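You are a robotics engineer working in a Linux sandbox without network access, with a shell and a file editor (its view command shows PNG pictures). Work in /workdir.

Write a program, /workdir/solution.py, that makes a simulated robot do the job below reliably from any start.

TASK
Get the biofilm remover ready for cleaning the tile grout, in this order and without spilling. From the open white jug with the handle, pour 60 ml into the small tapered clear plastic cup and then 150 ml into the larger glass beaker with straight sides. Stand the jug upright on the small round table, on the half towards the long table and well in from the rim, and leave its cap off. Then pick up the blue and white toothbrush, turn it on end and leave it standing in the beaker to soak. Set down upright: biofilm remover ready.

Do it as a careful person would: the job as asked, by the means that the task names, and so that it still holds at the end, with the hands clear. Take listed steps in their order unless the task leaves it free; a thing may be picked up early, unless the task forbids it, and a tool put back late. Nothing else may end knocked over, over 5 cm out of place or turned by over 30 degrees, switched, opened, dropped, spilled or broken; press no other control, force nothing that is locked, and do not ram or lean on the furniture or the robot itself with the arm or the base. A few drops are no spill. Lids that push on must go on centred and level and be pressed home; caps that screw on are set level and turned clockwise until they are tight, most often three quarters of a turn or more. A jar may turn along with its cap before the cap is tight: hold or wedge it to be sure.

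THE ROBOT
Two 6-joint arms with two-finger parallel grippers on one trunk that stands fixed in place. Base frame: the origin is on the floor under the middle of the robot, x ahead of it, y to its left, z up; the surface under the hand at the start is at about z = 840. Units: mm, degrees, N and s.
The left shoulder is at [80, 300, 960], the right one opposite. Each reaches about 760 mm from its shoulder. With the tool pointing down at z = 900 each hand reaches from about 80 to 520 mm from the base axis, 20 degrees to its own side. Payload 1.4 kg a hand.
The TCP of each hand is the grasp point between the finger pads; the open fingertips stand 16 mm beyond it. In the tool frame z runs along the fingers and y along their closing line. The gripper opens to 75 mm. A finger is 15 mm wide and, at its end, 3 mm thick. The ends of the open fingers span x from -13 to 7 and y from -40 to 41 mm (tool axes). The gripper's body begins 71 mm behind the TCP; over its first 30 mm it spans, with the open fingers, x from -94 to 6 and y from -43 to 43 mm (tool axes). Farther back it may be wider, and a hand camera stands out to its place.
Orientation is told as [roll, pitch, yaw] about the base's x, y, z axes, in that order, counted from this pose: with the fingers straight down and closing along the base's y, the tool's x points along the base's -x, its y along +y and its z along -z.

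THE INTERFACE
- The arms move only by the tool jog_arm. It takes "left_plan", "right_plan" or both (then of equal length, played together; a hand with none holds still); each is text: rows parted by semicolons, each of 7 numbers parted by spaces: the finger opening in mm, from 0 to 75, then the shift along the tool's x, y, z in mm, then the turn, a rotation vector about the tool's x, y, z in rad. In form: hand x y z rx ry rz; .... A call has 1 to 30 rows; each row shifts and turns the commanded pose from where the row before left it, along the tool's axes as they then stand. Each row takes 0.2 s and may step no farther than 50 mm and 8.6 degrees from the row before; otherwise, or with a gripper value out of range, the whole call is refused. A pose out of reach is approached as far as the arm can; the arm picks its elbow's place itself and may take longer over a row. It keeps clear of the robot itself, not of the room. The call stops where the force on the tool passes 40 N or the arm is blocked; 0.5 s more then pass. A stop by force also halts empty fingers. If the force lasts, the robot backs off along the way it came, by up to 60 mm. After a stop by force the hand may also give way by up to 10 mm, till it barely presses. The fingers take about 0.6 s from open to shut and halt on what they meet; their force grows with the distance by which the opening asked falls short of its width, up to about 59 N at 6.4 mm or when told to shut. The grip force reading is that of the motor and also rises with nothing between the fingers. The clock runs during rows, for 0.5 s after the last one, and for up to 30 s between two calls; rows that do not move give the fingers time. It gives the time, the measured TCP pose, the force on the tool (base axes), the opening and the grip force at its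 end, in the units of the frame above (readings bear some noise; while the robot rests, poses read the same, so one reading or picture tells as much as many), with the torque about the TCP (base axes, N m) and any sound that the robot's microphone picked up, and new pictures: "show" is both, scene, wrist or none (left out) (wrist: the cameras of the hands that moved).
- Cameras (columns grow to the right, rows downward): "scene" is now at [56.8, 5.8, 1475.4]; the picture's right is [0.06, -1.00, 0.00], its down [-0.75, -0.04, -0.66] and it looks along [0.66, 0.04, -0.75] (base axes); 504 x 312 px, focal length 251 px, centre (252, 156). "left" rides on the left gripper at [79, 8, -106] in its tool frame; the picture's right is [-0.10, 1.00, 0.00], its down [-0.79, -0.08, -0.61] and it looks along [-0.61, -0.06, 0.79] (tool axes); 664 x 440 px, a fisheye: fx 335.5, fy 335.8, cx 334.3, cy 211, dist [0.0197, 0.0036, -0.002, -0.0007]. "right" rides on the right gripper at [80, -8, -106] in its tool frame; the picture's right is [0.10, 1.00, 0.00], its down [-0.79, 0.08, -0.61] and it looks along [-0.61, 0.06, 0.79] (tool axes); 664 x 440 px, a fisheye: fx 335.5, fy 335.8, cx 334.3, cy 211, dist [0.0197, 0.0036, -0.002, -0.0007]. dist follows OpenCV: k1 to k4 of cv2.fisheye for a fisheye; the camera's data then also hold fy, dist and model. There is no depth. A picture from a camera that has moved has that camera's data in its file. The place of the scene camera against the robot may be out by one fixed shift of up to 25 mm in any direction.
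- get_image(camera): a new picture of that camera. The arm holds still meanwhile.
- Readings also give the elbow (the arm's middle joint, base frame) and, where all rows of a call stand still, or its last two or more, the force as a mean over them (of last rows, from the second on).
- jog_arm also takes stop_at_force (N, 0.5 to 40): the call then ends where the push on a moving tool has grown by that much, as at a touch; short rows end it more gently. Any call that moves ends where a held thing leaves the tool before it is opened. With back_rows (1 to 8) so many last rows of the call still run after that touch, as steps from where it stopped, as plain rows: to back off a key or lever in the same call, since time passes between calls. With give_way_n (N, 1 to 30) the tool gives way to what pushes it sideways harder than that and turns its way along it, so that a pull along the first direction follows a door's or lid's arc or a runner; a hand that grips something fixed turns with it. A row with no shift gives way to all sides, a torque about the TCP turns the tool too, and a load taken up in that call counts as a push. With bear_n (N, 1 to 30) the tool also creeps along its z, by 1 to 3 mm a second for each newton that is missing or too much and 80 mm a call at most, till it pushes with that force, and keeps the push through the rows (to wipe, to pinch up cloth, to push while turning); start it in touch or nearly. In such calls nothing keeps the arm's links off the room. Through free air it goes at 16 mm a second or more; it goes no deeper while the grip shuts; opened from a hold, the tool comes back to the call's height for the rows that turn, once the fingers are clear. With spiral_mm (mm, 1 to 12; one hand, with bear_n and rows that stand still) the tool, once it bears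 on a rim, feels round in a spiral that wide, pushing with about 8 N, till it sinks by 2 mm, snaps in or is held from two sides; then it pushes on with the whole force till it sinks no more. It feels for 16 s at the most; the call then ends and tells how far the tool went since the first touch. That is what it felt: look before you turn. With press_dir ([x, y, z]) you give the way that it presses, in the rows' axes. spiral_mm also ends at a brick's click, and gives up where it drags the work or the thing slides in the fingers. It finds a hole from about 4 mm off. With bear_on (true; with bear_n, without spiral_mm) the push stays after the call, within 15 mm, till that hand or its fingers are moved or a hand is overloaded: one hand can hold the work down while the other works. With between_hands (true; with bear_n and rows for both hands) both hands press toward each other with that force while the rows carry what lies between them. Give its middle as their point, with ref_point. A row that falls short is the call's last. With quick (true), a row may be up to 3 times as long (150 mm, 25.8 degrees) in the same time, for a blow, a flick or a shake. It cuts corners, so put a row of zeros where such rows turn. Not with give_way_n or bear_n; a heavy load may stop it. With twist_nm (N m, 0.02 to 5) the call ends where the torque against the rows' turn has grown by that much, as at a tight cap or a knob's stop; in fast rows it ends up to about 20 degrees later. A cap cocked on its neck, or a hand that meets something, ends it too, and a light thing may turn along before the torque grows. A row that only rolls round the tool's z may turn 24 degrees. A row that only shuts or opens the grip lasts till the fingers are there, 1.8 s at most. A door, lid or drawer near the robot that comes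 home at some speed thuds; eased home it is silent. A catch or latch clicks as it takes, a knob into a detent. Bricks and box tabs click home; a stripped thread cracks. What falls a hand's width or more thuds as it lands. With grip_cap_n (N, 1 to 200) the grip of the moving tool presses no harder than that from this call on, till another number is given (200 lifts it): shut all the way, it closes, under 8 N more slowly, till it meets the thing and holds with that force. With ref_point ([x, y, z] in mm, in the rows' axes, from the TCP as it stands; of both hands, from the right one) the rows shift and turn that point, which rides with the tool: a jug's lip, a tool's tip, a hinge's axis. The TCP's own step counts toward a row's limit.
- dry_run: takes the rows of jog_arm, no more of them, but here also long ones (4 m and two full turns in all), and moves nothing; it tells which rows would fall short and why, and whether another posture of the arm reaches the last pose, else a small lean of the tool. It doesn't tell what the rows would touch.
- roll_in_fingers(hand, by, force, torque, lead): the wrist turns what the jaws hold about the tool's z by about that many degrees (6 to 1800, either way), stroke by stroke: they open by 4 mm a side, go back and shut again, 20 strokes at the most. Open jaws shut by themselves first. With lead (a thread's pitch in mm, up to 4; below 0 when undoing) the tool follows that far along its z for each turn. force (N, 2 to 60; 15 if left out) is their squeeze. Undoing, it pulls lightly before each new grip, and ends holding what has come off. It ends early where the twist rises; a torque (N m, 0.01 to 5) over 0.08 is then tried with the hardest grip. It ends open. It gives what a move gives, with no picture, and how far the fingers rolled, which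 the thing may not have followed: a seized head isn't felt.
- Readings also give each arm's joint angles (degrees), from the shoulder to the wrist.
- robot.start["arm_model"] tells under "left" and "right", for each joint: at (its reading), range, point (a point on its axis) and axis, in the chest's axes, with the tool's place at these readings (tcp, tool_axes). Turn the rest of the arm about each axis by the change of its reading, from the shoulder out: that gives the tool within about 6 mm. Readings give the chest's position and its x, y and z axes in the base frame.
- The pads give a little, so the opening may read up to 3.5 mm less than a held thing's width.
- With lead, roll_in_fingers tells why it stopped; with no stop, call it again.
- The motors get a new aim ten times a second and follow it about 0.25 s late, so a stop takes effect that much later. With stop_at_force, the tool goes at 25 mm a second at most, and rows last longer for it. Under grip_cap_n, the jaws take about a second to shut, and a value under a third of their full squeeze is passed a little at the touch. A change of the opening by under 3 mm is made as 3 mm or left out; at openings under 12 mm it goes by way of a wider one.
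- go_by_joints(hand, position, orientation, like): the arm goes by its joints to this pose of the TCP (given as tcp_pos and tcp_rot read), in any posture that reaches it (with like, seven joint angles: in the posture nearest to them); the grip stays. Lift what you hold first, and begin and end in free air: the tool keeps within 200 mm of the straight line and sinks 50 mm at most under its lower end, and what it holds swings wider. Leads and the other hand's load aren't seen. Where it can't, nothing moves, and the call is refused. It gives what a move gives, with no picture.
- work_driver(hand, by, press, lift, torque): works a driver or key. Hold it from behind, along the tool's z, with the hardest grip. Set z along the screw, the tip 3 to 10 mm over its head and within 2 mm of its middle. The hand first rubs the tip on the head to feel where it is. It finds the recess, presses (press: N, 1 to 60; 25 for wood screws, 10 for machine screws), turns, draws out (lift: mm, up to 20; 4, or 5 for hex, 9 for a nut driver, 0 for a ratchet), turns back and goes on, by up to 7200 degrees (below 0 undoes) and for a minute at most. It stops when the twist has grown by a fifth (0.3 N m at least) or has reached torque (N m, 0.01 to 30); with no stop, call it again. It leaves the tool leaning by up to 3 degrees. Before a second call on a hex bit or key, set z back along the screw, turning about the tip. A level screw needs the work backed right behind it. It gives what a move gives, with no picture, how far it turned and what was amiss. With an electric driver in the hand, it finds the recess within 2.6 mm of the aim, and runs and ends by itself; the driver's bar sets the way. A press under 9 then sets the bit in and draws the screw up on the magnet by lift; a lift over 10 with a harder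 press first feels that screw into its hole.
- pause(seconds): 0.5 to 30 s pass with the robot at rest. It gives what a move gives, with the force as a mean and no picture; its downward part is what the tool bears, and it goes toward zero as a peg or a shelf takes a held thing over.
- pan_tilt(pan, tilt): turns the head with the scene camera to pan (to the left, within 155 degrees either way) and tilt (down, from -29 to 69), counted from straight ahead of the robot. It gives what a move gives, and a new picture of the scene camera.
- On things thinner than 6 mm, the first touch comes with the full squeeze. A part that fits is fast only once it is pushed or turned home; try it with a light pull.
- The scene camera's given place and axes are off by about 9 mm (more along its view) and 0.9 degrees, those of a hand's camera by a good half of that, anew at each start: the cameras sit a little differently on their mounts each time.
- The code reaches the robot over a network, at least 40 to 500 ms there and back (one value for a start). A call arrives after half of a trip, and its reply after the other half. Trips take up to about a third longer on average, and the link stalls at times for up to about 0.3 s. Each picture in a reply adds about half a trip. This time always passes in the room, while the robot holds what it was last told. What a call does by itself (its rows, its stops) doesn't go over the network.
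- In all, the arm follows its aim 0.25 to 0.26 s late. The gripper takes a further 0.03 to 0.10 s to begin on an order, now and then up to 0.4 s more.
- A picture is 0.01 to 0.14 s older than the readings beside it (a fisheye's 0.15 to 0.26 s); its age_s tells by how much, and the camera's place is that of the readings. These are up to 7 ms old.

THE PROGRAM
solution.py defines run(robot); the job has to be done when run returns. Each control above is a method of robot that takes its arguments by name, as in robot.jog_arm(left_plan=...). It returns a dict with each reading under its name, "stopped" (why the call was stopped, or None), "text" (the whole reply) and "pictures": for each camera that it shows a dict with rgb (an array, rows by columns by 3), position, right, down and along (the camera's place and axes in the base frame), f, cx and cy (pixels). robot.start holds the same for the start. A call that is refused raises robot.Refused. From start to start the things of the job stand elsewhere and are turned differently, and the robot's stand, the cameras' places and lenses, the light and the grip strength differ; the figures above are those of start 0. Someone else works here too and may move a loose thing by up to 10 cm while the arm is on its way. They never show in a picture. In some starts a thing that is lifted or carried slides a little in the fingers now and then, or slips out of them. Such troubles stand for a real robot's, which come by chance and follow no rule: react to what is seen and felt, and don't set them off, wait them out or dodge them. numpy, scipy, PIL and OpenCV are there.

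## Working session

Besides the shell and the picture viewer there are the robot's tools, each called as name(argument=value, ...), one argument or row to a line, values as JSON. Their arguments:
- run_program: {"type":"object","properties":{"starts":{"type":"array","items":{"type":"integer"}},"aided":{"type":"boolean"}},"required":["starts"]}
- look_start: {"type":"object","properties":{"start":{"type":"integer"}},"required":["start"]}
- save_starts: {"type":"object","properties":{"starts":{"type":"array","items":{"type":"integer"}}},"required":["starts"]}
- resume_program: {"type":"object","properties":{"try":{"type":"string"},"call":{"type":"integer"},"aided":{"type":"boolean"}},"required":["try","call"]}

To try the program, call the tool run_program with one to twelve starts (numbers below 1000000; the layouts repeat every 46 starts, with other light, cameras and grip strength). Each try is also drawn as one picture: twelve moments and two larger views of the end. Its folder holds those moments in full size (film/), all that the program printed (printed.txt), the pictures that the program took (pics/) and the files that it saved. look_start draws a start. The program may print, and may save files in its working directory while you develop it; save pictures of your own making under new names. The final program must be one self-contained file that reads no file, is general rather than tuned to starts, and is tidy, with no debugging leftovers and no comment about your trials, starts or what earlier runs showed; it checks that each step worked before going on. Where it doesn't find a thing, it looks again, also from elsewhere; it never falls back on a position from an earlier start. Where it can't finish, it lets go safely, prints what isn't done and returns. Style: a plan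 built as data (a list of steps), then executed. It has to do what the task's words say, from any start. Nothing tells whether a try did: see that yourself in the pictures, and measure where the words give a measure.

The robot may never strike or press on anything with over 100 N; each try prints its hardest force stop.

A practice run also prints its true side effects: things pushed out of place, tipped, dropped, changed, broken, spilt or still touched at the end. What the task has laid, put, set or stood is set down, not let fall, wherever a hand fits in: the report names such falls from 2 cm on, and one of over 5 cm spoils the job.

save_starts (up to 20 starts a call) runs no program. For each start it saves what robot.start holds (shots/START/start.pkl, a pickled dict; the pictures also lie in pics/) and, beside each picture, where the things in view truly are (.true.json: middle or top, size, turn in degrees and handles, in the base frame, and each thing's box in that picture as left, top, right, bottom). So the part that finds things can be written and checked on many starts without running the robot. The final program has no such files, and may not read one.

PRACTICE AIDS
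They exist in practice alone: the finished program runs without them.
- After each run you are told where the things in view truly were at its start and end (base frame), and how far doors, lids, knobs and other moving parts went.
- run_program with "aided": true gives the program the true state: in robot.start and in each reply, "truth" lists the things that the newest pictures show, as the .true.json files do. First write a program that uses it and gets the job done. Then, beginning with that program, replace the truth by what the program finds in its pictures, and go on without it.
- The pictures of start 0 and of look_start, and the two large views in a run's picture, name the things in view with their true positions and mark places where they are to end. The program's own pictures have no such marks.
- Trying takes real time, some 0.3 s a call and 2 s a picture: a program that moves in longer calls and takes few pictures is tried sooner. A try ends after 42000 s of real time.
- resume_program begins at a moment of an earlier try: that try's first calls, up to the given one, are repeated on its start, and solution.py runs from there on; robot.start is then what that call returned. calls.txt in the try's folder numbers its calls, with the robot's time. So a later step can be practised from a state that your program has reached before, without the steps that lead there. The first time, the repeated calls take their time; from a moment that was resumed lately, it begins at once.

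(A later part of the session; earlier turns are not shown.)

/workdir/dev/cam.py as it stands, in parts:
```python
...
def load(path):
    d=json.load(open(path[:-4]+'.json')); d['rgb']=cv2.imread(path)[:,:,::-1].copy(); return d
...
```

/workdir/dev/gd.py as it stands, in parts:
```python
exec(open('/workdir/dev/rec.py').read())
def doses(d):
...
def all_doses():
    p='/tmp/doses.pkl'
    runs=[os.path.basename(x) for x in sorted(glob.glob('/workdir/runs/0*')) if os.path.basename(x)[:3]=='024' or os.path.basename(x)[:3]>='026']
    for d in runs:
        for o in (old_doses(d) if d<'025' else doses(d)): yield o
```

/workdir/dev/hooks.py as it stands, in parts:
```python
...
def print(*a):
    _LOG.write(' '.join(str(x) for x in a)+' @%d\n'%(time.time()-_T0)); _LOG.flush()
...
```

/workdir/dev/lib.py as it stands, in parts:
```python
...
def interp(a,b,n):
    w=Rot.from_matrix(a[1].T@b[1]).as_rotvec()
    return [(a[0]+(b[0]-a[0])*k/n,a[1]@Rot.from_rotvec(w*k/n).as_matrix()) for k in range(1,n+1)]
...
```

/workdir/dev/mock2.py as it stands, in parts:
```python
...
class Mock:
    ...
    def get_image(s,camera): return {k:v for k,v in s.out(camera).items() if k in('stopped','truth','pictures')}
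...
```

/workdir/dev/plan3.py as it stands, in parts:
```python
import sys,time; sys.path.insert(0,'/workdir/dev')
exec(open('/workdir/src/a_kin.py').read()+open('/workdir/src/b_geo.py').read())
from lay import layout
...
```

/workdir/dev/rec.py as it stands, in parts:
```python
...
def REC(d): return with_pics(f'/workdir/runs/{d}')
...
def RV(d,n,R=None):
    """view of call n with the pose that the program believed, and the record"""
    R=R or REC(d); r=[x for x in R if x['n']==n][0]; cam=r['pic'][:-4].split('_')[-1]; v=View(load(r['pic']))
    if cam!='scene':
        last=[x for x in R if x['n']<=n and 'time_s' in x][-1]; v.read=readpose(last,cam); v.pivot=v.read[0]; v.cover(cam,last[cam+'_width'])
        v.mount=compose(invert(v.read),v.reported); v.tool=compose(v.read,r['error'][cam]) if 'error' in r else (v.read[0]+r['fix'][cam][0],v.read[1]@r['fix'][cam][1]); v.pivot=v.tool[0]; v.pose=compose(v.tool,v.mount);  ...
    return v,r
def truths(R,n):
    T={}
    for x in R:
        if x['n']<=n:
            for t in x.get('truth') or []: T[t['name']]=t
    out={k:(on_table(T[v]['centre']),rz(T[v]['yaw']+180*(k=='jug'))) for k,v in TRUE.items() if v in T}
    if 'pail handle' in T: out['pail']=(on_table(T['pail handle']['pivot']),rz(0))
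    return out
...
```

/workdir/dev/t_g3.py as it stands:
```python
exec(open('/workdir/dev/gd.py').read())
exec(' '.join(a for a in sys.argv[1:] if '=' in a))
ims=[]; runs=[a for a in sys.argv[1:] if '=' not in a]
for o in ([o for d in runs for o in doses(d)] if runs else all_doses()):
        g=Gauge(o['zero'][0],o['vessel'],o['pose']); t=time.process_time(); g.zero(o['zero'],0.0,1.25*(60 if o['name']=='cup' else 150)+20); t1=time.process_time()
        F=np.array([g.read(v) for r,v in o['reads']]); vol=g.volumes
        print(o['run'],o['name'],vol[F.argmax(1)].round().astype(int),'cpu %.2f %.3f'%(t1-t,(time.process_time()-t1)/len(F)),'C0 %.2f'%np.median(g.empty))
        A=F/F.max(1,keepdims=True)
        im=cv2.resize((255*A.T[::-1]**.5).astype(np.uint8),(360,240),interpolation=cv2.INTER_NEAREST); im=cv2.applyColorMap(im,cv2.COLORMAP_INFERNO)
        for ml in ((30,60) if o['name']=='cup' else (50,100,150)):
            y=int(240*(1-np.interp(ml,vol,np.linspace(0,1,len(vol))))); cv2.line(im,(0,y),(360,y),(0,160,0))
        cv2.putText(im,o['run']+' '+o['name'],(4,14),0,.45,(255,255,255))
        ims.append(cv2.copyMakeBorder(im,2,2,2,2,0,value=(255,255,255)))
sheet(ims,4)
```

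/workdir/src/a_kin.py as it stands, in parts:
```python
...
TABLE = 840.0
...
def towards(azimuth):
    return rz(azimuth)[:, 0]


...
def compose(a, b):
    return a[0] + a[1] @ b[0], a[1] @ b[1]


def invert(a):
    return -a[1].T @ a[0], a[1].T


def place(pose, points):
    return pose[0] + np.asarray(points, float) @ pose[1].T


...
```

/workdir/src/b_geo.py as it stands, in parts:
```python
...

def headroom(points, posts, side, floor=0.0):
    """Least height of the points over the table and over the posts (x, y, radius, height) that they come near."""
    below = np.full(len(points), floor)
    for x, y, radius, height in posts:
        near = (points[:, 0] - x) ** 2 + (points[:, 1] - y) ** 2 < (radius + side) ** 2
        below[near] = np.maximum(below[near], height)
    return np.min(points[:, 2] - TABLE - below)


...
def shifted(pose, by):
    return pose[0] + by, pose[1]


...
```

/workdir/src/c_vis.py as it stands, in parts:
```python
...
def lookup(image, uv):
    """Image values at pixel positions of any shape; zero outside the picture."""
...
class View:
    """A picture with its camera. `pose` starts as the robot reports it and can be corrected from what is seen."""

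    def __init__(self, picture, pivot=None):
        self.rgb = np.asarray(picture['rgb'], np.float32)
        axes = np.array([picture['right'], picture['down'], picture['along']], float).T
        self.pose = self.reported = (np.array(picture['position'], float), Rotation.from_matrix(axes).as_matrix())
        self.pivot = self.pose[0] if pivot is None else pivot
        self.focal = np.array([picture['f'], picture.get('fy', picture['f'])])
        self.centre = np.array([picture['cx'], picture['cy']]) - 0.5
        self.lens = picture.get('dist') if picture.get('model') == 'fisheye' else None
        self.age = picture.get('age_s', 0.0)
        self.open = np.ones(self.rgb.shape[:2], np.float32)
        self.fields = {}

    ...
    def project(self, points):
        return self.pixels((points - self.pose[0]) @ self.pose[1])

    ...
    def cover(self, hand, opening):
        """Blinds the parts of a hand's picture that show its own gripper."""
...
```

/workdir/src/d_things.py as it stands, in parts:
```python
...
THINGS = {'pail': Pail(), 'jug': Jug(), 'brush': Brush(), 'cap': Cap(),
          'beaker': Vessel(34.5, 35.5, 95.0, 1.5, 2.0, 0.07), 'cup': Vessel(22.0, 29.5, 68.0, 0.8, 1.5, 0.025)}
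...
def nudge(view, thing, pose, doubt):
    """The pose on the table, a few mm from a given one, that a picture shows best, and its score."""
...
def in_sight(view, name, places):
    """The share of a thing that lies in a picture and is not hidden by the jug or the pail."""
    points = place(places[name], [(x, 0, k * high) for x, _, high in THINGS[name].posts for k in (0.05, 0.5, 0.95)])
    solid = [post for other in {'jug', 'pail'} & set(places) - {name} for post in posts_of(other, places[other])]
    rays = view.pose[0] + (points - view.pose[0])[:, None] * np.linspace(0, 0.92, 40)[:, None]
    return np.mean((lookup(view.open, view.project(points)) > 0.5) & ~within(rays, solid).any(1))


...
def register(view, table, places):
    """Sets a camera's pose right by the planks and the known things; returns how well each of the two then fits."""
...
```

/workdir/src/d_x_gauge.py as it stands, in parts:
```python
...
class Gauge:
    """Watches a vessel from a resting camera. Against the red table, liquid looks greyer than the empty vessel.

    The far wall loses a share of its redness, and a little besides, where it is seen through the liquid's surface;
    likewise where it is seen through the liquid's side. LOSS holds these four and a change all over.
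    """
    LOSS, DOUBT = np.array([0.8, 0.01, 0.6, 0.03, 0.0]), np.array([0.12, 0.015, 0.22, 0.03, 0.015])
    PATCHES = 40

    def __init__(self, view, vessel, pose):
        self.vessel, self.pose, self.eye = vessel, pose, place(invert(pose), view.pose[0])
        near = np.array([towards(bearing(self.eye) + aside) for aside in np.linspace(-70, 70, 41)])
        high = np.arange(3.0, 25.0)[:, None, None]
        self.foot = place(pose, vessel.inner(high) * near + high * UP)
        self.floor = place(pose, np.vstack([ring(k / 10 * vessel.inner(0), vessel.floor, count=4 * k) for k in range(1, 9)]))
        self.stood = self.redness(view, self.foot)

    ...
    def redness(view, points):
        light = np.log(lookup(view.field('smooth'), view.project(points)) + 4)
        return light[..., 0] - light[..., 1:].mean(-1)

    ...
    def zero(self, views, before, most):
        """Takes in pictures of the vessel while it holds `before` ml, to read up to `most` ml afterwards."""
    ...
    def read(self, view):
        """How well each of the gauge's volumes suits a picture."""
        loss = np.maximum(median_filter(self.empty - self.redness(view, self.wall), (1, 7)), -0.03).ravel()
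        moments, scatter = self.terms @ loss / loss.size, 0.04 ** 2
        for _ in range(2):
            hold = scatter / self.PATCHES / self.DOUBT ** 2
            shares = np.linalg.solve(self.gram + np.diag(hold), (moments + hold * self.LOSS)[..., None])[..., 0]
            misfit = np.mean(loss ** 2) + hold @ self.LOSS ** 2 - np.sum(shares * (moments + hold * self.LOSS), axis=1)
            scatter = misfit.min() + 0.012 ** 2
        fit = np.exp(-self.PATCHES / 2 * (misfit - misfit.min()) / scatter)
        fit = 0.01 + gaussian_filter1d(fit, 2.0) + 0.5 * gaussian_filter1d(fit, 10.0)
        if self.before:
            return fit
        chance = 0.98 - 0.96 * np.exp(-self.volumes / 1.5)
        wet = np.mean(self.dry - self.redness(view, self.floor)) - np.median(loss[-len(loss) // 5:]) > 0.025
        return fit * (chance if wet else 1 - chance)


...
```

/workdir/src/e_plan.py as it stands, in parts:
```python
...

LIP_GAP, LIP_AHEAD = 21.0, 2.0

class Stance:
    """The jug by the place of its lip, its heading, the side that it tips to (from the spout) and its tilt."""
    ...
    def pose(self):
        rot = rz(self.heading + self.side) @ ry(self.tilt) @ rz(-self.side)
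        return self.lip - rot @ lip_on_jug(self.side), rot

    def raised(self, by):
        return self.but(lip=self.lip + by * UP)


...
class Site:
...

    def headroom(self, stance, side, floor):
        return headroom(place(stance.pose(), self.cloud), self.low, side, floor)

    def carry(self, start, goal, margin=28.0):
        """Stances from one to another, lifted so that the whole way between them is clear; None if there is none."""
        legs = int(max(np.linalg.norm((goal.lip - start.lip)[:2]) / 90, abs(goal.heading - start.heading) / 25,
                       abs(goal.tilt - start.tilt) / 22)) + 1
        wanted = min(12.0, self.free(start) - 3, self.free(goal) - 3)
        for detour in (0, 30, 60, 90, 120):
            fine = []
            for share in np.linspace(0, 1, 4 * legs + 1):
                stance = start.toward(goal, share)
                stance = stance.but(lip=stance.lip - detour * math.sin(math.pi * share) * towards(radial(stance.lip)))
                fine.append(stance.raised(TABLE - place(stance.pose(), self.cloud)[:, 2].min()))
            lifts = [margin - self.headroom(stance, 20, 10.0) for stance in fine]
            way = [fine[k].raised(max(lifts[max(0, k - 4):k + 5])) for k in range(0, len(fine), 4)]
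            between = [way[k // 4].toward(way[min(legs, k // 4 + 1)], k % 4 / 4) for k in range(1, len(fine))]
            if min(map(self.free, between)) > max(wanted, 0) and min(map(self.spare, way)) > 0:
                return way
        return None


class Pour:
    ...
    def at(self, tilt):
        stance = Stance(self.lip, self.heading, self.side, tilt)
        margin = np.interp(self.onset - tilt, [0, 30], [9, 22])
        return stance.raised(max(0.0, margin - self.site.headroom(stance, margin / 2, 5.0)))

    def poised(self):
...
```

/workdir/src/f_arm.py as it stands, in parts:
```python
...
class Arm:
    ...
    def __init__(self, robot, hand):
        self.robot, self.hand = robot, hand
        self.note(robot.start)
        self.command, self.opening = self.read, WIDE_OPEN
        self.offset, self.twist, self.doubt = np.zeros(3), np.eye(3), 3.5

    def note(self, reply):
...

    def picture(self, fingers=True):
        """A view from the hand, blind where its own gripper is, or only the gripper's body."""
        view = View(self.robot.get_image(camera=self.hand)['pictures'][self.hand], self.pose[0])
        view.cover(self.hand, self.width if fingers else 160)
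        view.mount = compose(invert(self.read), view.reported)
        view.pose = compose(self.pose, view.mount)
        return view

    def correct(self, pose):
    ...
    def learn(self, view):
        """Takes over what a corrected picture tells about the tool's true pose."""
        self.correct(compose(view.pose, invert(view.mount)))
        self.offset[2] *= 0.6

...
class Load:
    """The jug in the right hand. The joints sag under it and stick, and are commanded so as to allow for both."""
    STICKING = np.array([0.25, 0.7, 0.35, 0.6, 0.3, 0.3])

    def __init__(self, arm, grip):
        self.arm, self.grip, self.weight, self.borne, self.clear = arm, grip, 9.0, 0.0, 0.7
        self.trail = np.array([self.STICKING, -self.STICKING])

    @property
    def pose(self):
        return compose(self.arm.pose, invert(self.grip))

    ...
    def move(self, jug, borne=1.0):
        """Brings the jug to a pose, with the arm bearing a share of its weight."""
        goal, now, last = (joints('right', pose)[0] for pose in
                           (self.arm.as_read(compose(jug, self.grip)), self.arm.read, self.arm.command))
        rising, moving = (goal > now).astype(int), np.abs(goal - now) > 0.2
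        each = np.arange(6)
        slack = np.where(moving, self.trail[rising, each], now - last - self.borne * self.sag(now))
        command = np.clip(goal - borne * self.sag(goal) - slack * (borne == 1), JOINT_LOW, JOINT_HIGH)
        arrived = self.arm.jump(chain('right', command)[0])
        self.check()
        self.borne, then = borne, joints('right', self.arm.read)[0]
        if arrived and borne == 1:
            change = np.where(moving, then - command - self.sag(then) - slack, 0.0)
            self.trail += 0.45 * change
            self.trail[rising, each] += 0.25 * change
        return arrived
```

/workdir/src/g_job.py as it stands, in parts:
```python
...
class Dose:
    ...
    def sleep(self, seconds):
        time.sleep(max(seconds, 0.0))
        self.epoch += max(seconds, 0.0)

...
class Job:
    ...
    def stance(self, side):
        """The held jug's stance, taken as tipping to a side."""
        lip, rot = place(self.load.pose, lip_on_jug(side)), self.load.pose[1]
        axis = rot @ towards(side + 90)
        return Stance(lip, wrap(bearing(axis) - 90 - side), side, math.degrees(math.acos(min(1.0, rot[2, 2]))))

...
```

View /workdir/dev/g.png

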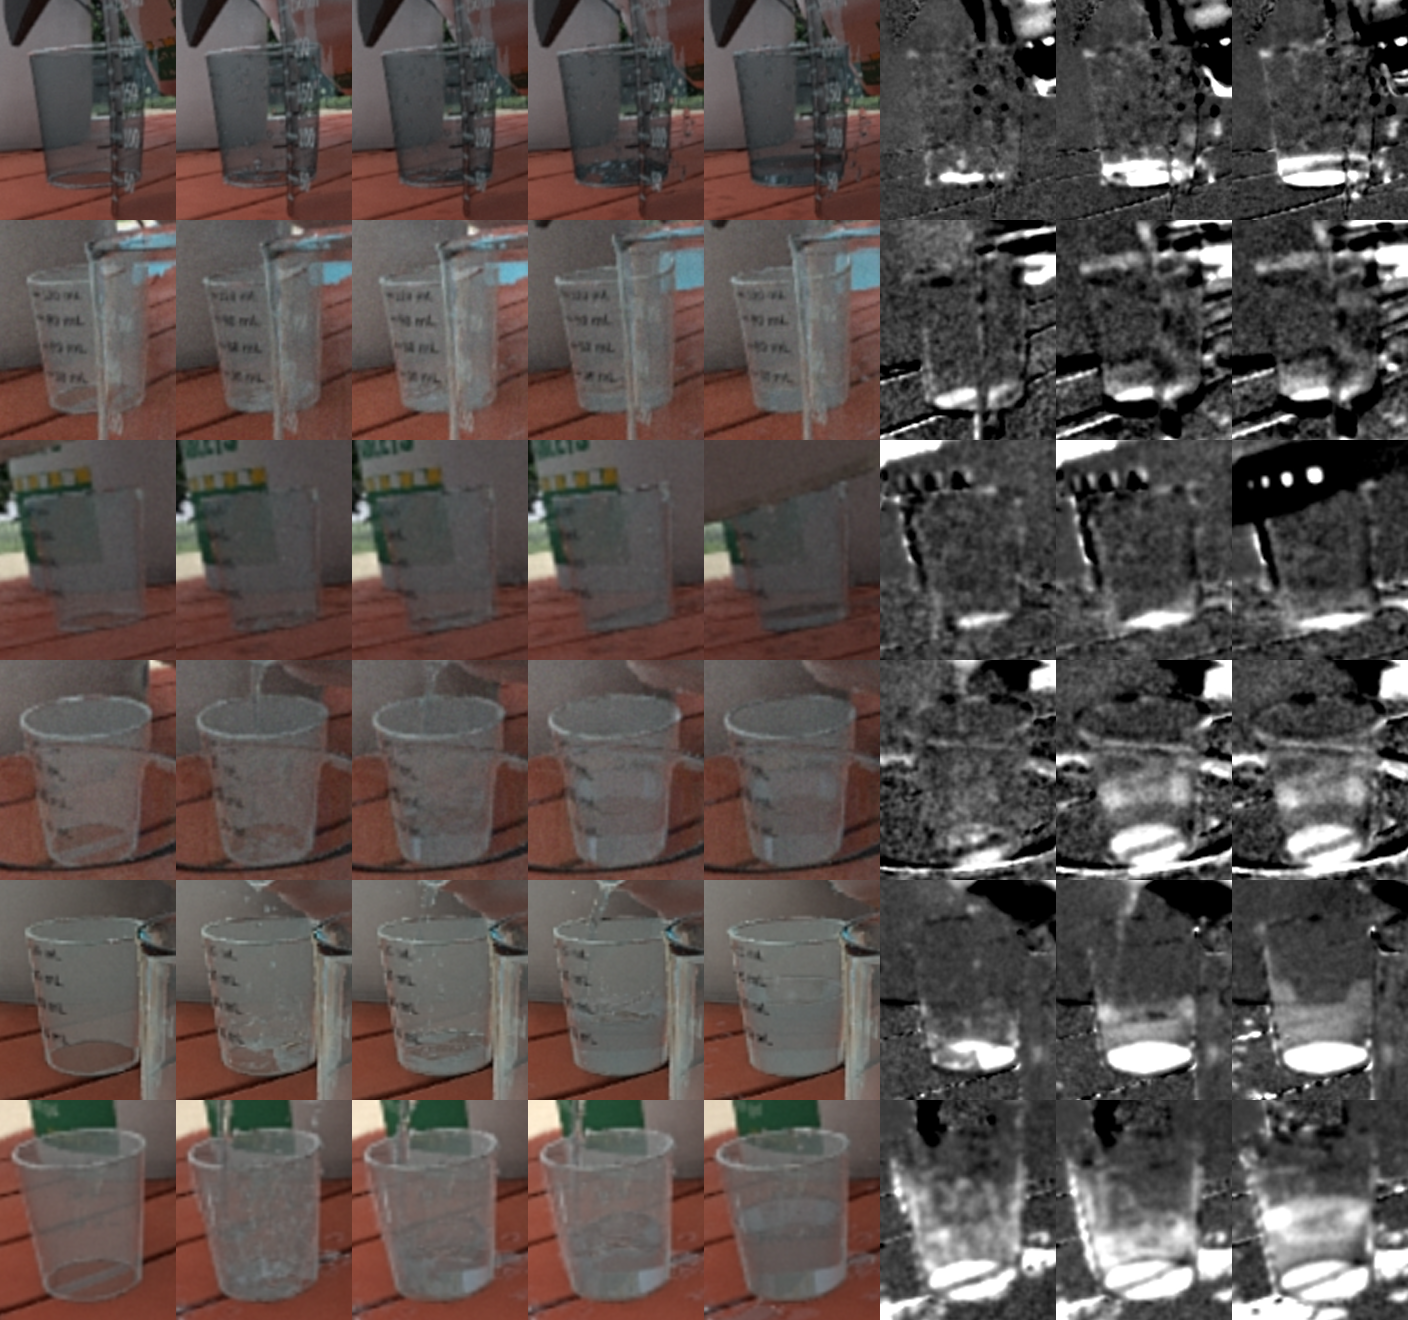

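```bash
cd /workdir && cat > dev/t_g5.py <<'E'
exec(open('/workdir/dev/gd.py').read())
np.set_printoptions(precision=3)
want={('026_start12','cup'):[(9,45)],('026_start19','cup'):[(8,44),(15,60)],('026_start26','cup'):[(6,51),(12,58)],('026_start19','beaker'):[(9,103),(16,140)],('026_start26','beaker'):[(9,91),(19,149)],('024_start8','beaker'):[(27,110)],('024_start12','beaker'):[(10,94)],('024_start0','cup'):[(19,31)]}
for o in all_doses():
    for k,ml in want.get((o['run'],o['name']),[]):
        g=Gauge(o['zero'][0],o['vessel'],o['pose']); g.zero(o['zero'],0.0,220); v=o['reads'][k][1]
        now=g.redness(v,g.wall).ravel(); e=g.empty.ravel(); T=g.terms[np.searchsorted(g.volumes,ml)]
        S,B=T[1]>.9,T[3]>.9; A=(T[1]+T[3])<.01
        def q(m): 
            c=e[m]; lo,hi=c<np.percentile(c,35),c>np.percentile(c,65); return '%.2f>%.2f %.2f>%.2f'%(c[lo].mean(),now[m][lo].mean(),c[hi].mean(),now[m][hi].mean()) if m.sum()>20 else '-'
        print(o['run'],o['name'][:3],ml,'floor %.2f>%.2f'%(g.dry.mean(),g.redness(v,g.floor).mean()),'| surf',q(S),'| body',q(B),'| above',q(A))
E
python3 dev/t_g5.py
```

```text
024_start0 cup 31 floor 0.46>0.09 | surf 0.21>0.12 0.28>0.15 | body 0.19>0.17 0.30>0.23 | above 0.06>0.07 0.19>0.18
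024_start12 bea 94 floor 0.22>0.03 | surf 0.45>0.05 0.58>0.10 | body 0.43>0.15 0.50>0.12 | above 0.16>0.18 0.50>0.42
024_start8 bea 110 floor 0.41>0.21 | surf 0.50>0.14 0.64>0.23 | body - | above 0.48>0.40 0.65>0.56
026_start12 cup 45 floor 0.20>0.03 | surf 0.08>0.01 0.14>0.04 | body 0.12>0.07 0.15>0.12 | above -0.02>-0.02 0.10>0.07
026_start19 cup 44 floor 0.29>-0.03 | surf 0.01>-0.00 0.07>-0.01 | body 0.08>-0.01 0.13>0.03 | above -0.02>-0.02 0.03>0.03
026_start19 cup 60 floor 0.29>-0.02 | surf 0.00>-0.01 0.02>-0.02 | body 0.05>-0.03 0.11>0.02 | above -0.02>-0.02 0.03>0.03
026_start19 bea 103 floor 0.17>-0.01 | surf 0.14>0.02 0.24>-0.02 | body 0.19>-0.05 0.26>-0.02 | above 0.07>0.12 0.32>0.25
026_start19 bea 140 floor 0.17>0.01 | surf 0.14>-0.03 0.21>-0.01 | body 0.17>0.03 0.26>0.02 | above 0.04>0.10 0.34>0.28
026_start26 cup 51 floor 0.29>0.02 | surf 0.14>0.02 0.20>0.04 | body 0.19>0.12 0.23>0.12 | above -0.05>-0.04 0.14>0.12
026_start26 cup 58 floor 0.29>0.02 | surf 0.13>0.02 0.20>0.02 | body 0.19>0.10 0.22>0.10 | above -0.06>-0.04 0.12>0.11
026_start26 bea 91 floor 0.23>0.03 | surf 0.18>0.06 0.27>0.04 | body - | above 0.13>0.20 0.28>0.25
026_start26 bea 149 floor 0.23>0.06 | surf 0.13>0.02 0.22>0.01 | body 0.22>0.06 0.28>0.07 | above 0.15>0.20 0.31>0.30
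```

```bash
cd /workdir && python3 - <<'E'
s=open('src/d_x_gauge.py').read()
s=s.replace('''    The far wall loses a share of its redness, and a little besides, where it is seen through the liquid's surface;
    likewise where it is seen through the liquid's side. LOSS holds these four and a change all over.
    """
    LOSS, DOUBT = np.array([0.8, 0.01, 0.6, 0.03, 0.0]), np.array([0.12, 0.015, 0.22, 0.03, 0.015])
    PATCHES = 40
''','''    The far wall loses a share of its redness, and a little besides, where it is seen through the liquid's surface;
    likewise where it is seen through the liquid's side. DOUBT is for these four and for a change all over.
    """
    DOUBT, PATCHES = np.array([0.1, 0.01, 0.22, 0.03, 0.015]), 40
''')
i=s.index("        loss = np.maximum(median_filter"); j=s.index("        fit = np.exp(-self.PATCHES")
s=s[:i]+'''        loss = np.maximum(median_filter(self.empty - self.redness(view, self.wall), (1, 7)), -0.03).ravel()
        floor, scatter = self.redness(view, self.floor).mean(), 0.04 ** 2
        grey = min(floor, 0.04)
        usual = np.array([0.88, -0.88 * grey, 0.6, 0.01 - 0.6 * grey, 0.0])
        for _ in range(2):
            hold = scatter / self.PATCHES / self.DOUBT ** 2
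            moments = self.terms @ loss / loss.size + hold * usual
            shares = np.linalg.solve(self.gram + np.diag(hold), moments[..., None])[..., 0]
            misfit = np.mean(loss ** 2) + hold @ usual ** 2 - np.sum(shares * moments, axis=1)
            scatter = misfit.min() + 0.012 ** 2
'''+s[j:]
s=s.replace("wet = np.mean(self.dry - self.redness(view, self.floor)) - np.median","wet = self.dry.mean() - floor - np.median")
open('src/d_x_gauge.py','w').write(s)
E
python3 dev/t_g3.py 026_start1 026_start12 026_start19 026_start26 026_start5
```

```text
026_start1 cup [0 0 0 0 3 0 3] cpu 0.08 0.009 C0 0.13
026_start12 cup [ 0  0  4  6 26 27 75 47 46 46] cpu 0.07 0.010 C0 0.08
026_start19 cup [ 0  0 25 36 14 30 36 39 43 46 49 52 61 61 61 61 61 72 80 87 90 95 95 94] cpu 0.07 0.012 C0 0.01
026_start19 beaker [  0   0  10   5  55  24  63  67  91 103 106 108 115 125 141 141 139] cpu 0.08 0.012 C0 0.21
026_start26 cup [ 0  0 95 37 39 51 51 51 51 54 59 59 58] cpu 0.05 0.010 C0 0.16
026_start26 beaker [  0   0   3   7  31  29  72  79  91  91 103 113 122 123 127 132 136 149 149 149] cpu 0.09 0.011 C0 0.22
026_start5 cup [ 0  0 67  0  0  0  0  4 65  0  0  0 65  0  0  0  0] cpu 0.06 0.012 C0 0.03
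```

View /workdir/dev/g.png

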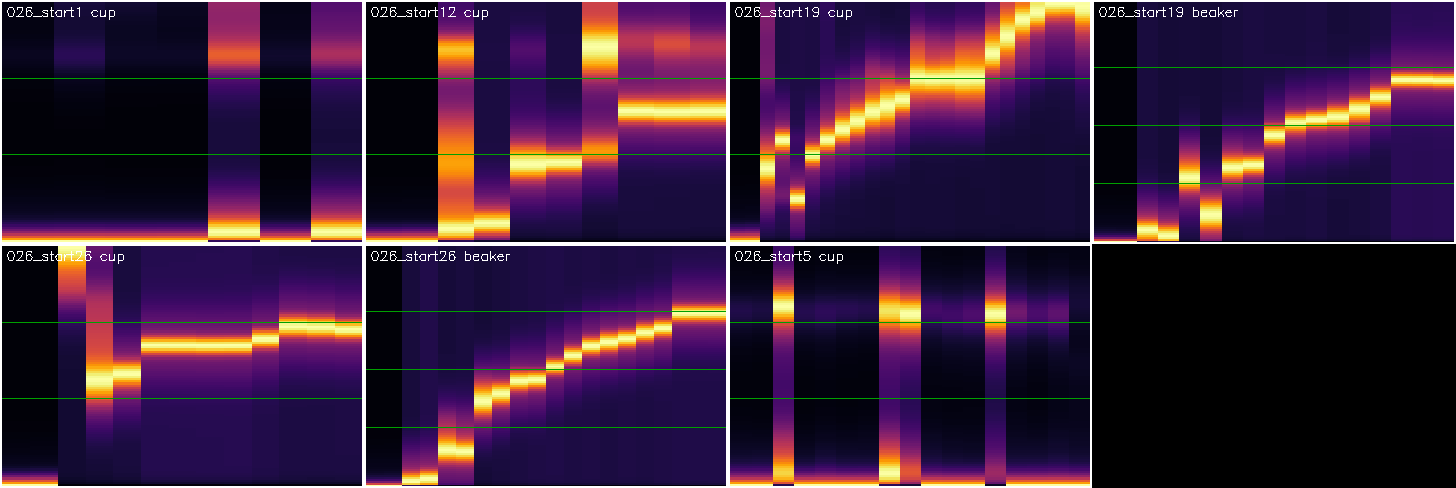

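```bash
cd /workdir && python3 - <<'E'
import re
def sub(path,a,b,n=1):
    s=open(path).read(); assert s.count(a)>=1,(path,a); open(path,'w').write(s.replace(a,b) if n==0 else s.replace(a,b,n))
sub('src/d_x_gauge.py','[-len(loss) // 5:]) > 0.025','[-len(loss) // 5:]) > 0.045')
# --- margins
sub('src/b_geo.py','''def headroom(points, posts, side, floor=0.0):
    """Least height of the points over the table and over the posts (x, y, radius, height) that they come near."""
    below = np.full(len(points), floor)
    for x, y, radius, height in posts:
        near = (points[:, 0] - x) ** 2 + (points[:, 1] - y) ** 2 < (radius + side) ** 2
        below[near] = np.maximum(below[near], height)
    return np.min(points[:, 2] - TABLE - below)
''','''def lift(points, posts, beside, above):
    """How far points have to rise to be well above the table and the posts (x, y, radius, height) near them."""
    below = np.zeros(len(points))
    for x, y, radius, height in posts:
        near = (points[:, 0] - x) ** 2 + (points[:, 1] - y) ** 2 < (radius + beside) ** 2
        below[near] = np.maximum(below[near], height)
    return np.max(TABLE + below + above - points[:, 2])
''')
sub('src/e_plan.py','''    def headroom(self, stance, side, floor):
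        return headroom(place(stance.pose(), self.cloud), self.low, side, floor)

    def carry(self, start, goal, margin=28.0):''','''    def cleared(self, stance, margin):
        """A stance raised to clear the low things by a margin, which grows with the distance from the lip."""
        points = place(stance.pose(), self.cloud)
        margins = margin + 0.055 * np.linalg.norm(points - stance.lip, axis=1)
        return stance.raised(max(0.0, lift(points, self.low, margins, margins)))

    def carry(self, start, goal):''')
sub('src/e_plan.py','''            lifts = [margin - self.headroom(stance, 20, 10.0) for stance in fine]
''','''            lifts = [max(38.0, lift(place(stance.pose(), self.cloud), self.low, 22.0, 28.0)) for stance in fine]
''')
sub('src/e_plan.py','''        stance = Stance(self.lip, self.heading, self.side, tilt)
        margin = np.interp(self.onset - tilt, [0, 30], [9, 22])
        return stance.raised(max(0.0, margin - self.site.headroom(stance, margin / 2, 5.0)))
''','''        margin = np.interp(self.onset - tilt, [0, 30], [7, 15])
        return self.site.cleared(Stance(self.lip, self.heading, self.side, tilt), margin)
''')
sub('src/e_plan.py','LIP_GAP, LIP_AHEAD = 21.0, 2.0','LIP_GAP, LIP_AHEAD = 26.0, 2.0')
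# --- arm
sub('src/f_arm.py','''        self.offset, self.twist, self.doubt = np.zeros(3), np.eye(3), 3.5
''','''        self.offset, self.twist = np.zeros(3), np.eye(3)
        self.mount = compose(invert(self.read), View(robot.start['pictures'][hand]).pose)
''')
sub('src/f_arm.py','''    def picture(self, fingers=True):
        """A view from the hand, blind where its own gripper is, or only the gripper's body."""
        view = View(self.robot.get_image(camera=self.hand)['pictures'][self.hand], self.pose[0])
        view.cover(self.hand, self.width if fingers else 160)
        view.mount = compose(invert(self.read), view.reported)
        view.pose = compose(self.pose, view.mount)
        return view
''','''    def picture(self, rest=0.4, fingers=True):
        """A view from the hand once it has rested, blind where its own gripper is, or only the gripper's body."""
        time.sleep(rest)
        view = View(self.robot.get_image(camera=self.hand)['pictures'][self.hand])
        view.cover(self.hand, self.width if fingers else 160)
        self.read = compose(view.pose, invert(self.mount))
        view.pose, view.pivot = compose(self.pose, self.mount), self.pose[0]
        return view
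''')
sub('src/f_arm.py','invert(view.mount)','invert(self.mount)')
sub('src/f_arm.py','''            self.trail[rising, each] += 0.25 * change
''','''            self.trail[rising, each] += 0.25 * change
            self.trail = np.clip(self.trail, -self.MOST_TRAIL, self.MOST_TRAIL)
''')
sub('src/f_arm.py','''    STICKING = np.array([0.25, 0.7, 0.35, 0.6, 0.3, 0.3])
''','''    STICKING, MOST_TRAIL = np.array([0.25, 0.7, 0.35, 0.6, 0.3, 0.3]), np.array([1.2, 2.0, 1.5, 3.5, 2.5, 3.5])
''')
sub('src/c_vis.py','''    def __init__(self, picture, pivot=None):''','''    def __init__(self, picture):''')
sub('src/c_vis.py','''        self.pose = self.reported = (np.array(picture['position'], float), Rotation.from_matrix(axes).as_matrix())
        self.pivot = self.pose[0] if pivot is None else pivot
''','''        self.pose = np.array(picture['position'], float), Rotation.from_matrix(axes).as_matrix()
        self.pivot = self.pose[0]
''')
sub('dev/rec.py',"v=View(load(r['pic']))","v=View(load(r['pic'])); v.reported=v.pose")
E
grep -n "reported\|headroom\|\.mount\|\.doubt" src/*
grep -n "trail\|dq" runs/026_start19/log.txt | head -5
cat > dev/t_nudge.py <<'E'
exec(open('/workdir/dev/rec.py').read())
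np.set_printoptions(precision=2)
for d in sys.argv[1:]:
    R=REC(d)
    for r in R:
        if 'pic' in r and 'look' in r['stack'] and r['stack'][-4]=='watch':
            v,_=RV(d,r['n'],R); P=r['places']; flat,val=register(v,r['table'],P); T=truths(R,r['n']); out=''
            for n in ('cup','beaker'):
                rel=lambda Q:Q[n][0]-Q['pail'][0]
                fals=[nudge(v,THINGS[n],shifted(P[n],60*towards(a)),5.0)[1] for a in range(0,360,60)]
                out+=' | %s sight %.2f foot %.2f off %2.0f nudge %.2f false %.2f %.2f'%(n,in_sight(v,n,P),lookup(v.open,v.project(place(P[n],THINGS[n].base[:,:3]))).mean(),np.linalg.norm(rel(P)-rel(T)),nudge(v,THINGS[n],P[n],5.0)[1],*sorted(fals)[-2:])
            print(d[1:],r['n'],'%.2f %.2f'%(flat,val),out,flush=True)
E
python3 dev/t_nudge.py $(cd runs; ls -d 025_* 026_*)
```

```text
src/f_arm.py:17:        self.mount = compose(invert(self.read), View(robot.start['pictures'][hand]).pose)
src/f_arm.py:40:        self.read = compose(view.pose, invert(self.mount))
src/f_arm.py:41:        view.pose, view.pivot = compose(self.pose, self.mount), self.pose[0]
src/f_arm.py:49:        self.correct(compose(view.pose, invert(self.mount)))
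src/g_job.py:95:        flat = level_by_planks(view, self.table, arm.doubt)
src/g_job.py:101:            arm.doubt = 2.2
src/g_job.py:323:                arm.correct(compose(view.pose, invert(view.mount)))
62:      load err [2.9 2.2 5.1] [ 0.8 -1.2  0.3] dq [-0.1  0.   0.4 -1.8 -0.4  0.2] borne 1.0 @103
83:      load err [-2.  -1.8 -4.2] [-0.3  0.7 -0.2] dq [-0.   0.1  0.1  0.6  0.2  0. ] borne 1.0 @125
88:      load err [ 0.5 -1.9  6.3] [-0.3 -0.7 -0.2] dq [ 0.  -0.6  0.1 -0.1  0.3 -0.6] borne 1.0 @133
93:      load err [-9.5 -1.2  1.9] [-1.3  1.1 -0.4] dq [ 0.6 -0.7  0.6  1.6  1.1 -0.3] borne 1.0 @140
105:      load err [2.  4.9 0. ] [ 0.4 -0.5  0. ] dq [ 0.3  0.7 -1.  -0.2  0.2  0.1] borne 1.0 @154
26_start1 192 0.00 1.05  | cup sight 1.00 foot 1.00 off 368 nudge 0.00 false 0.06 0.07 | beaker sight 1.00 foot 1.00 off 13 nudge 0.27 false 0.08 0.12
26_start12 138 0.00 0.00  | cup sight 1.00 foot 1.00 off  3 nudge -0.06 false 0.03 0.04 | beaker sight 1.00 foot 1.00 off  2 nudge -0.08 false 0.00 0.16
26_start12 142 0.97 0.95  | cup sight 1.00 foot 1.00 off  3 nudge 0.30 false 0.06 0.18 | beaker sight 1.00 foot 1.00 off 137 nudge -0.04 false 0.06 0.09
26_start12 146 0.00 0.97  | cup sight 1.00 foot 1.00 off  3 nudge 0.13 false 0.01 0.11 | beaker sight 1.00 foot 1.00 off 154 nudge 0.00 false 0.05 0.05
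```

```bash
cd /workdir && sed -i "s/r\['stack'\]\[-4\]=='watch'/r['stack'][-3]=='watch'/" dev/t_nudge.py && python3 dev/t_nudge.py $(cd runs; ls -d 025_* 026_*)
```

```text
25_start12 47 0.99 1.08  | cup sight 1.00 foot 1.00 off 28 nudge 0.44 false 0.03 0.14 | beaker sight 0.33 foot 0.00 off 32 nudge 0.12 false 0.02 0.08
25_start19 28 1.00 1.22  | cup sight 1.00 foot 1.00 off 16 nudge 0.46 false 0.11 0.13 | beaker sight 0.67 foot 0.00 off 17 nudge 0.34 false 0.11 0.13
25_start19 58 0.99 0.50  | cup sight 1.00 foot 1.00 off 14 nudge 0.26 false 0.12 0.18 | beaker sight 1.00 foot 1.00 off 48 nudge 0.04 false 0.05 0.46
25_start19 60 0.87 1.26  | cup sight 1.00 foot 1.00 off 14 nudge 0.36 false 0.16 0.25 | beaker sight 1.00 foot 1.00 off 14 nudge 0.51 false 0.03 0.25
25_start19 142 1.00 1.84  | cup sight 1.00 foot 1.00 off 13 nudge 0.30 false 0.11 0.15 | beaker sight 1.00 foot 1.00 off 13 nudge 0.58 false 0.03 0.19
25_start2 79 0.97 1.64  | cup sight 1.00 foot 1.00 off 11 nudge 0.47 false 0.01 0.11 | beaker sight 0.67 foot 0.13 off 14 nudge 0.29 false 0.05 0.11
25_start2 111 0.74 1.88  | cup sight 0.67 foot 1.00 off  4 nudge 0.31 false 0.12 0.16 | beaker sight 1.00 foot 1.00 off  8 nudge 0.33 false 0.02 0.03
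25_start2 185 0.87 1.36  | cup sight 1.00 foot 1.00 off  6 nudge 0.14 false 0.13 0.17 | beaker sight 1.00 foot 1.00 off 16 nudge 0.26 false 0.05 0.15
25_start26 112 0.87 2.42  | cup sight 1.00 foot 1.00 off  6 nudge 0.55 false 0.08 0.14 | beaker sight 1.00 foot 0.68 off  6 nudge 0.55 false 0.10 0.19
25_start26 144 0.78 2.32  | cup sight 1.00 foot 1.00 off  4 nudge 0.50 false 0.04 0.11 | beaker sight 1.00 foot 1.00 off  5 nudge 0.59 false 0.08 0.22
25_start26 215 0.69 1.98  | cup sight 1.00 foot 1.00 off  3 nudge 0.46 false 0.07 0.08 | beaker sight 1.00 foot 1.00 off  5 nudge 0.56 false 0.11 0.13
25_start31 216 0.98 1.78  | cup sight 1.00 foot 1.00 off  6 nudge 0.53 false 0.10 0.15 | beaker sight 0.67 foot 0.34 off  5 nudge 0.43 false 0.08 0.10
25_start31 248 0.74 1.91  | cup sight 1.00 foot 1.00 off  3 nudge 0.25 false 0.12 0.13 | beaker sight 1.00 foot 1.00 off  4 nudge 0.43 false 0.05 0.10
25_start31 315 0.70 1.43  | cup sight 1.00 foot 1.00 off 71 nudge -0.04 false 0.14 0.18 | beaker sight 1.00 foot 1.00 off 23 nudge 0.55 false 0.06 0.10
26_start1 51 0.93 1.91  | cup sight 1.00 foot 1.00 off  9 nudge 0.42 false 0.07 0.11 | beaker sight 1.00 foot 0.57 off  8 nudge 0.29 false 0.04 0.12
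26_start1 190 0.00 1.66  | cup sight 1.00 foot 1.00 off 368 nudge 0.16 false 0.06 0.06 | beaker sight 1.00 foot 1.00 off 11 nudge 0.41 false 0.08 0.15
26_start1 194 0.00 1.04  | cup sight 1.00 foot 1.00 off 417 nudge 0.12 false 0.16 0.20 | beaker sight 1.00 foot 1.00 off 13 nudge 0.20 false 0.11 0.18
26_start1 196 0.66 1.14  | cup sight 1.00 foot 1.00 off 490 nudge -0.02 false -0.01 -0.00 | beaker sight 1.00 foot 1.00 off 13 nudge 0.12 false 0.12 0.13
26_start12 27 0.97 1.08  | cup sight 1.00 foot 1.00 off 19 nudge 0.48 false 0.09 0.17 | beaker sight 0.33 foot 0.00 off 21 nudge 0.11 false 0.05 0.07
26_start12 60 0.97 1.09  | cup sight 1.00 foot 1.00 off 23 nudge 0.50 false 0.11 0.16 | beaker sight 0.33 foot 0.00 off 23 nudge 0.08 false 0.03 0.05
26_start12 83 0.99 0.69  | cup sight 1.00 foot 1.00 off 77 nudge -0.01 false 0.05 0.32 | beaker sight 0.33 foot 0.00 off  7 nudge 0.26 false 0.05 0.08
26_start12 85 1.00 1.58  | cup sight 1.00 foot 1.00 off  4 nudge 0.48 false 0.06 0.12 | beaker sight 0.67 foot 0.00 off  3 nudge 0.28 false 0.04 0.07
26_start12 136 0.00 1.96  | cup sight 1.00 foot 1.00 off  3 nudge 0.29 false 0.07 0.27 | beaker sight 1.00 foot 1.00 off  2 nudge 0.50 false 0.05 0.11
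26_start12 140 0.72 0.78  | cup sight 1.00 foot 1.00 off  3 nudge 0.36 false 0.08 0.34 | beaker sight 1.00 foot 1.00 off 137 nudge -0.04 false -0.01 0.12
26_start12 144 0.97 1.43  | cup sight 1.00 foot 1.00 off  3 nudge 0.20 false 0.04 0.21 | beaker sight 1.00 foot 1.00 off 139 nudge 0.03 false 0.09 0.15
26_start12 213 1.00 0.56  | cup sight 1.00 foot 1.00 off 77 nudge 0.07 false 0.15 0.16 | beaker sight 1.00 foot 1.00 off 6416 nudge 0.11 false 0.07 0.20
26_start12 215 1.00 0.39  | cup sight 1.00 foot 1.00 off 77 nudge 0.11 false 0.12 0.13 | beaker sight 1.00 foot 1.00 off 6490 nudge 0.07 false 0.01 0.20
26_start19 26 0.97 1.45  | cup sight 1.00 foot 1.00 off 11 nudge 0.50 false 0.15 0.20 | beaker sight 0.67 foot 0.00 off 12 nudge 0.37 false 0.09 0.15
26_start19 89 1.00 0.93  | cup sight 0.67 foot 1.00 off 17 nudge 0.24 false 0.08 0.15 | beaker sight 1.00 foot 1.00 off 17 nudge 0.59 false 0.01 0.24
26_start19 191 0.85 1.55  | cup sight 1.00 foot 1.00 off 20 nudge 0.17 false 0.12 0.12 | beaker sight 1.00 foot 1.00 off  7 nudge 0.55 false 0.05 0.16
26_start26 52 0.84 2.26  | cup sight 1.00 foot 1.00 off 11 nudge 0.53 false 0.06 0.11 | beaker sight 1.00 foot 0.92 off 15 nudge 0.55 false 0.11 0.13
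26_start26 111 0.73 1.90  | cup sight 1.00 foot 1.00 off  6 nudge 0.48 false 0.08 0.13 | beaker sight 1.00 foot 1.00 off  9 nudge 0.55 false 0.07 0.22
26_start26 178 0.75 2.07  | cup sight 1.00 foot 1.00 off 15 nudge 0.41 false 0.03 0.13 | beaker sight 1.00 foot 1.00 off 18 nudge 0.54 false 0.05 0.25
26_start26 284 0.66 2.15  | cup sight 1.00 foot 1.00 off  9 nudge 0.47 false 0.02 0.11 | beaker sight 1.00 foot 1.00 off 13 nudge 0.59 false 0.07 0.16
26_start5 26 0.93 1.96  | cup sight 1.00 foot 1.00 off 13 nudge 0.37 false 0.05 0.12 | beaker sight 0.67 foot 0.38 off 15 nudge 0.44 false 0.05 0.09
26_start8 80 0.98 1.92  | cup sight 1.00 foot 0.99 off 15 nudge 0.55 false 0.10 0.16 | beaker sight 0.67 foot 0.00 off 16 nudge 0.19 false 0.03 0.08
26_start8 120 0.99 1.93  | cup sight 1.00 foot 0.65 off 14 nudge 0.52 false 0.11 0.16 | beaker sight 0.67 foot 0.00 off 16 nudge 0.18 false 0.07 0.08
26_start8 122 0.88 1.50  | cup sight 1.00 foot 1.00 off 58 nudge -0.10 false 0.17 0.22 | beaker sight 1.00 foot 0.57 off 16 nudge 0.36 false 0.08 0.13
```

```bash
cd /workdir && cat dev/hh.sh; grep -h "search cup\|search beaker" runs/02[56]*/log.txt | awk '{print $3,$4,$6,$7,$8}' | sort | head -120 | column -c 200; tail -40 runs/026_start8/log.txt | cut -c1-170
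```

```text
#!/bin/bash
# hh.sh RUN : headline log with call numbers
awk '{ if ($1 ~ /^[0-9]+$/) n=$1; if ($0 ~ /##|Stopped|ready|STOPPED|REFUSED/) print n, $0 }' /workdir/runs/$1/log.txt | sed -E 's/ cpu [0-9.]+//; s/ +\. [a-z_]+ / /; s/ @[0-9]+$//; s/\[ +/[/g; s/  +/ /g; s/## //; s/lip ahead.aside.z/lip/; s/true lip-vessel/at/; s/believed-true/err/; s/ trip [0-9.]+//' | cut -c1-${2:-140}
      . find jug True err [5.5 0.6] 0 cpu 1.6 @638
      . search brush 1.24 err [5.5 1. ] 1 cpu 2.0 @640
      . find brush True err [5.5 1. ] 1 cpu 2.0 @640
      . search cap 0.55 err [-1.5  3. ]  cpu 0.1 @640
      . find cap True err [-1.5  3. ]  cpu 0.1 @640
141 t=251.8 jog_arm left travel/follow/play [560.3, 0.7, 967.2] w 75.1 F [-12.5, 5.4, -4.2]  @657
142 get_image {'camera': 'left'} survey/look_at/look/picture @659
      . level_by_planks 1.00 turn [-1.7 -2.6 -1. ] shift [-28.7  47.   -5.2] cpu 0.3 @659
      . match [ 32.2 -53.6   0. ] 1.20 cpu 0.2 @660
      . nudge brush 1.51 moved [-2.2 -1.5] err [ 3.3 -0.5] 1 cpu 0.0 @660
      . nudge cap 0.30 moved [ 0.1 19.3] err [-1.4 22.3]  cpu 0.0 @660
143 t=254.5 jog_arm left travel/follow/play [442.4, -46.9, 1014.8] w 75.1 F [-1.5, 3.0, -2.9]  @666
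144 get_image {'camera': 'left'} survey/look_at/look/picture @668
      . level_by_planks 0.80 turn [-2.5 -0.9 -1.4] shift [ 2.9 -3.4 -7.5] cpu 0.2 @668
      . match [ 3.1 -1.7  0. ] 2.16 cpu 0.2 @668
      . nudge pail 0.55 moved [11.  -9.4] err [ 26.  -13.5]  cpu 0.0 @668
      . nudge jug 0.68 moved [-2.8  2.8] err [2.7 3.4] 2 cpu 0.1 @668
      . nudge brush 1.55 moved [1.3 0.7] err [5.4 0.7] 2 cpu 0.0 @668
      . nudge cap 0.47 moved [-6.6 15.6] err [-8.2 18.6]  cpu 0.0 @668
145 t=259.3 jog_arm left travel/follow/play [298.1, 390.2, 1030.0] w 75.1 F [3.3, 1.1, 2.4]  @679
      . match [2.2 1.5 0. ] 2.38 cpu 0.1 @679
      . search beaker 0.39 err [0.6 2.7]  cpu 1.5 @680
      . find beaker True err [0.6 2.7]  cpu 1.5 @680
      . search cup 0.23 err [1.9 5.4]  cpu 1.1 @681
      . find cup True err [1.9 5.4]  cpu 1.1 @681
146 t=266.0 jog_arm right travel/follow/play [554.0, -158.1, 1035.2] w 75.1 F [-2.6, -1.4, -1.1]  @696
147 get_image {'camera': 'right'} see/look_at/look/picture @698
      . level_by_planks 0.97 turn [-3.5  4.7  2.2] shift [ 4.5 -2.3 -8.5] cpu 0.2 @698
      . match [12.8 -5.4  0. ] 1.87 cpu 0.2 @698
      . nudge pail 0.42 moved [-0.6  6.9] err [21.  -2.8]  cpu 0.0 @698
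      . nudge jug 0.90 moved [1.3 0.4] err [5.1 2.7] 1 cpu 0.1 @698
      . nudge beaker 0.56 moved [-1.5 -1.3] err [-1.   1.5]  cpu 0.0 @698
      . search jug 0.89 err [-6.5  8.4] 1 cpu 0.5 @699
      . nudge jug 0.90 moved [-0.3 -0. ] err [-8.4  7.9] 1 cpu 0.1 @699
      . find jug True err [-8.4  7.9] 1 cpu 0.5 @699
## TROUBLE the jug cannot be reached by its neck @704
Stopped: the jug cannot be reached by its neck. Not done: pour 60 ml into the cup; pour 150 ml into the beaker; stand the jug on the small table; after; pick up the tooth
148 t=276.5 jog_arm right travel/follow/play [253.1, -520.4, 1042.2] w 75.1 F [3.4, -1.5, 1.6]  @721
149 t=277.3 jog_arm left travel/follow/play [304.3, 383.2, 1029.6] w 75.1 F [-4.9, 0.2, -3.4]  @723
## END @723bash: column: command not found
```

```bash
cd /workdir && for n in cup beaker; do echo $n; grep -h "search $n" runs/02[56]*/log.txt | sed -E 's/.*search [a-z]+ ([-0-9.]+) err \[ *([-0-9.]+) +([-0-9.]+) *\].*/\1 \2 \3/' | awk '{printf "%s:%d ", $1, sqrt($2*$2+$3*$3)}' | tr ' ' '\n' | sort | tr '\n' ' '; echo; done; grep -h "nudge pail" runs/02[56]*/log.txt | sed -E 's/.*pail ([-0-9.]+) moved \[ *([-0-9.]+) +([-0-9.]+) *\].*/\1 \2 \3/' | awk '{printf "%s:%d ", $1, sqrt($2*$2+$3*$3)}' | tr ' ' '\n' | sort | tr '\n' ' '
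```

```text
cup
0.06:66 0.07:14 0.08:15 0.08:89 0.09:322 0.09:368 0.09:546 0.10:511 0.10:53 0.10:900 0.11:5 0.11:53 0.12:355 0.12:545 0.12:549 0.12:599 0.12:69 0.13:97 0.14:1 0.14:521 0.14:60 0.18:21 0.20:434 0.20:7 0.20:8 0.22:447 0.23:417 0.23:5 0.23:74 0.24:9 0.25:491 0.25:6 0.25:7 0.26:19 0.26:5 0.26:9 0.29:23 0.32:54 0.32:8 0.34:44 0.34:52 0.35:19 0.35:19 0.35:20 0.36:11 0.36:12 0.36:21 0.37:10 0.37:13 0.37:21 0.37:23 0.42:10 0.43:4 0.44:11 0.44:8 0.46:10 0.46:12 0.46:13 0.46:9 0.47:6 0.48:3 0.48:5 0.48:5 0.49:7 0.50:7 0.55:5 0.57:2 
beaker
0.08:495 0.09:496 0.10:322 0.10:571 0.13:1108 0.13:292 0.13:776 0.14:6433 0.15:6421 0.17:124 0.18:513 0.20:134 0.21:12 0.21:66 0.26:85 0.29:135 0.30:12 0.30:21 0.30:6504 0.30:6504 0.32:128 0.33:5 0.35:22 0.35:4 0.36:24 0.36:3 0.36:5 0.37:21 0.37:22 0.37:25 0.37:5 0.38:22 0.38:24 0.38:4 0.38:5 0.39:18 0.39:2 0.40:10 0.41:22 0.41:5 0.43:17 0.43:2 0.43:23 0.44:11 0.46:10 0.46:23 0.46:24 0.47:10 0.47:11 0.48:10 0.49:11 0.51:14 0.53:15 0.54:10 0.54:5 0.58:11 0.58:7 0.59:2 0.61:9 
0.21:4 0.27:12 0.28:45 0.29:5 0.31:8 0.32:11 0.33:15 0.33:16 0.35:10 0.35:9 0.36:28 0.37:11 0.37:4 0.37:5 0.37:7 0.38:8 0.38:8 0.39:16 0.39:9 0.40:13 0.40:15 0.40:23 0.41:12 0.41:15 0.41:24 0.41:70 0.42:2 0.42:4 0.42:5 0.42:6 0.43:16 0.43:17 0.44:4 0.44:6 0.45:10 0.45:11 0.45:15 0.46:0 0.46:54 0.47:14 0.47:17 0.48:13 0.48:20 0.48:3 0.48:39 0.48:7 0.48:8 0.49:6 0.50:1 0.50:12 0.50:2 0.50:2 0.50:5 0.51:13 0.52:11 0.53:11 0.53:9 0.54:6 0.55:14 0.55:2 0.55:20 0.55:24 0.55:6 0.56:3 0.56:9 0.58:13 0.58:17 0.58:23 0.59:10 0.59:21 0.59:24 0.59:5 0.60:17 0.60:2 0.60:3 0.61:10 0.61:4 0.61:4 0.62:1 0.62:2 0.63:0 0.63:0 0.63:0 0.63:1 0.63:1 0.63:11 0.63:17 0.63:18 0.64:0 0.64:0 0.64:17 0.66:8 0.67:1 0.67:16 0.67:3 0.67:7 0.67:8 0.67:9 0.68:27 0.68:8 0.69:8 0.70:11 0.71:13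 0.71:8 0.72:18 0.72:9 0.72:9 0.73:10 0.75:8 
```

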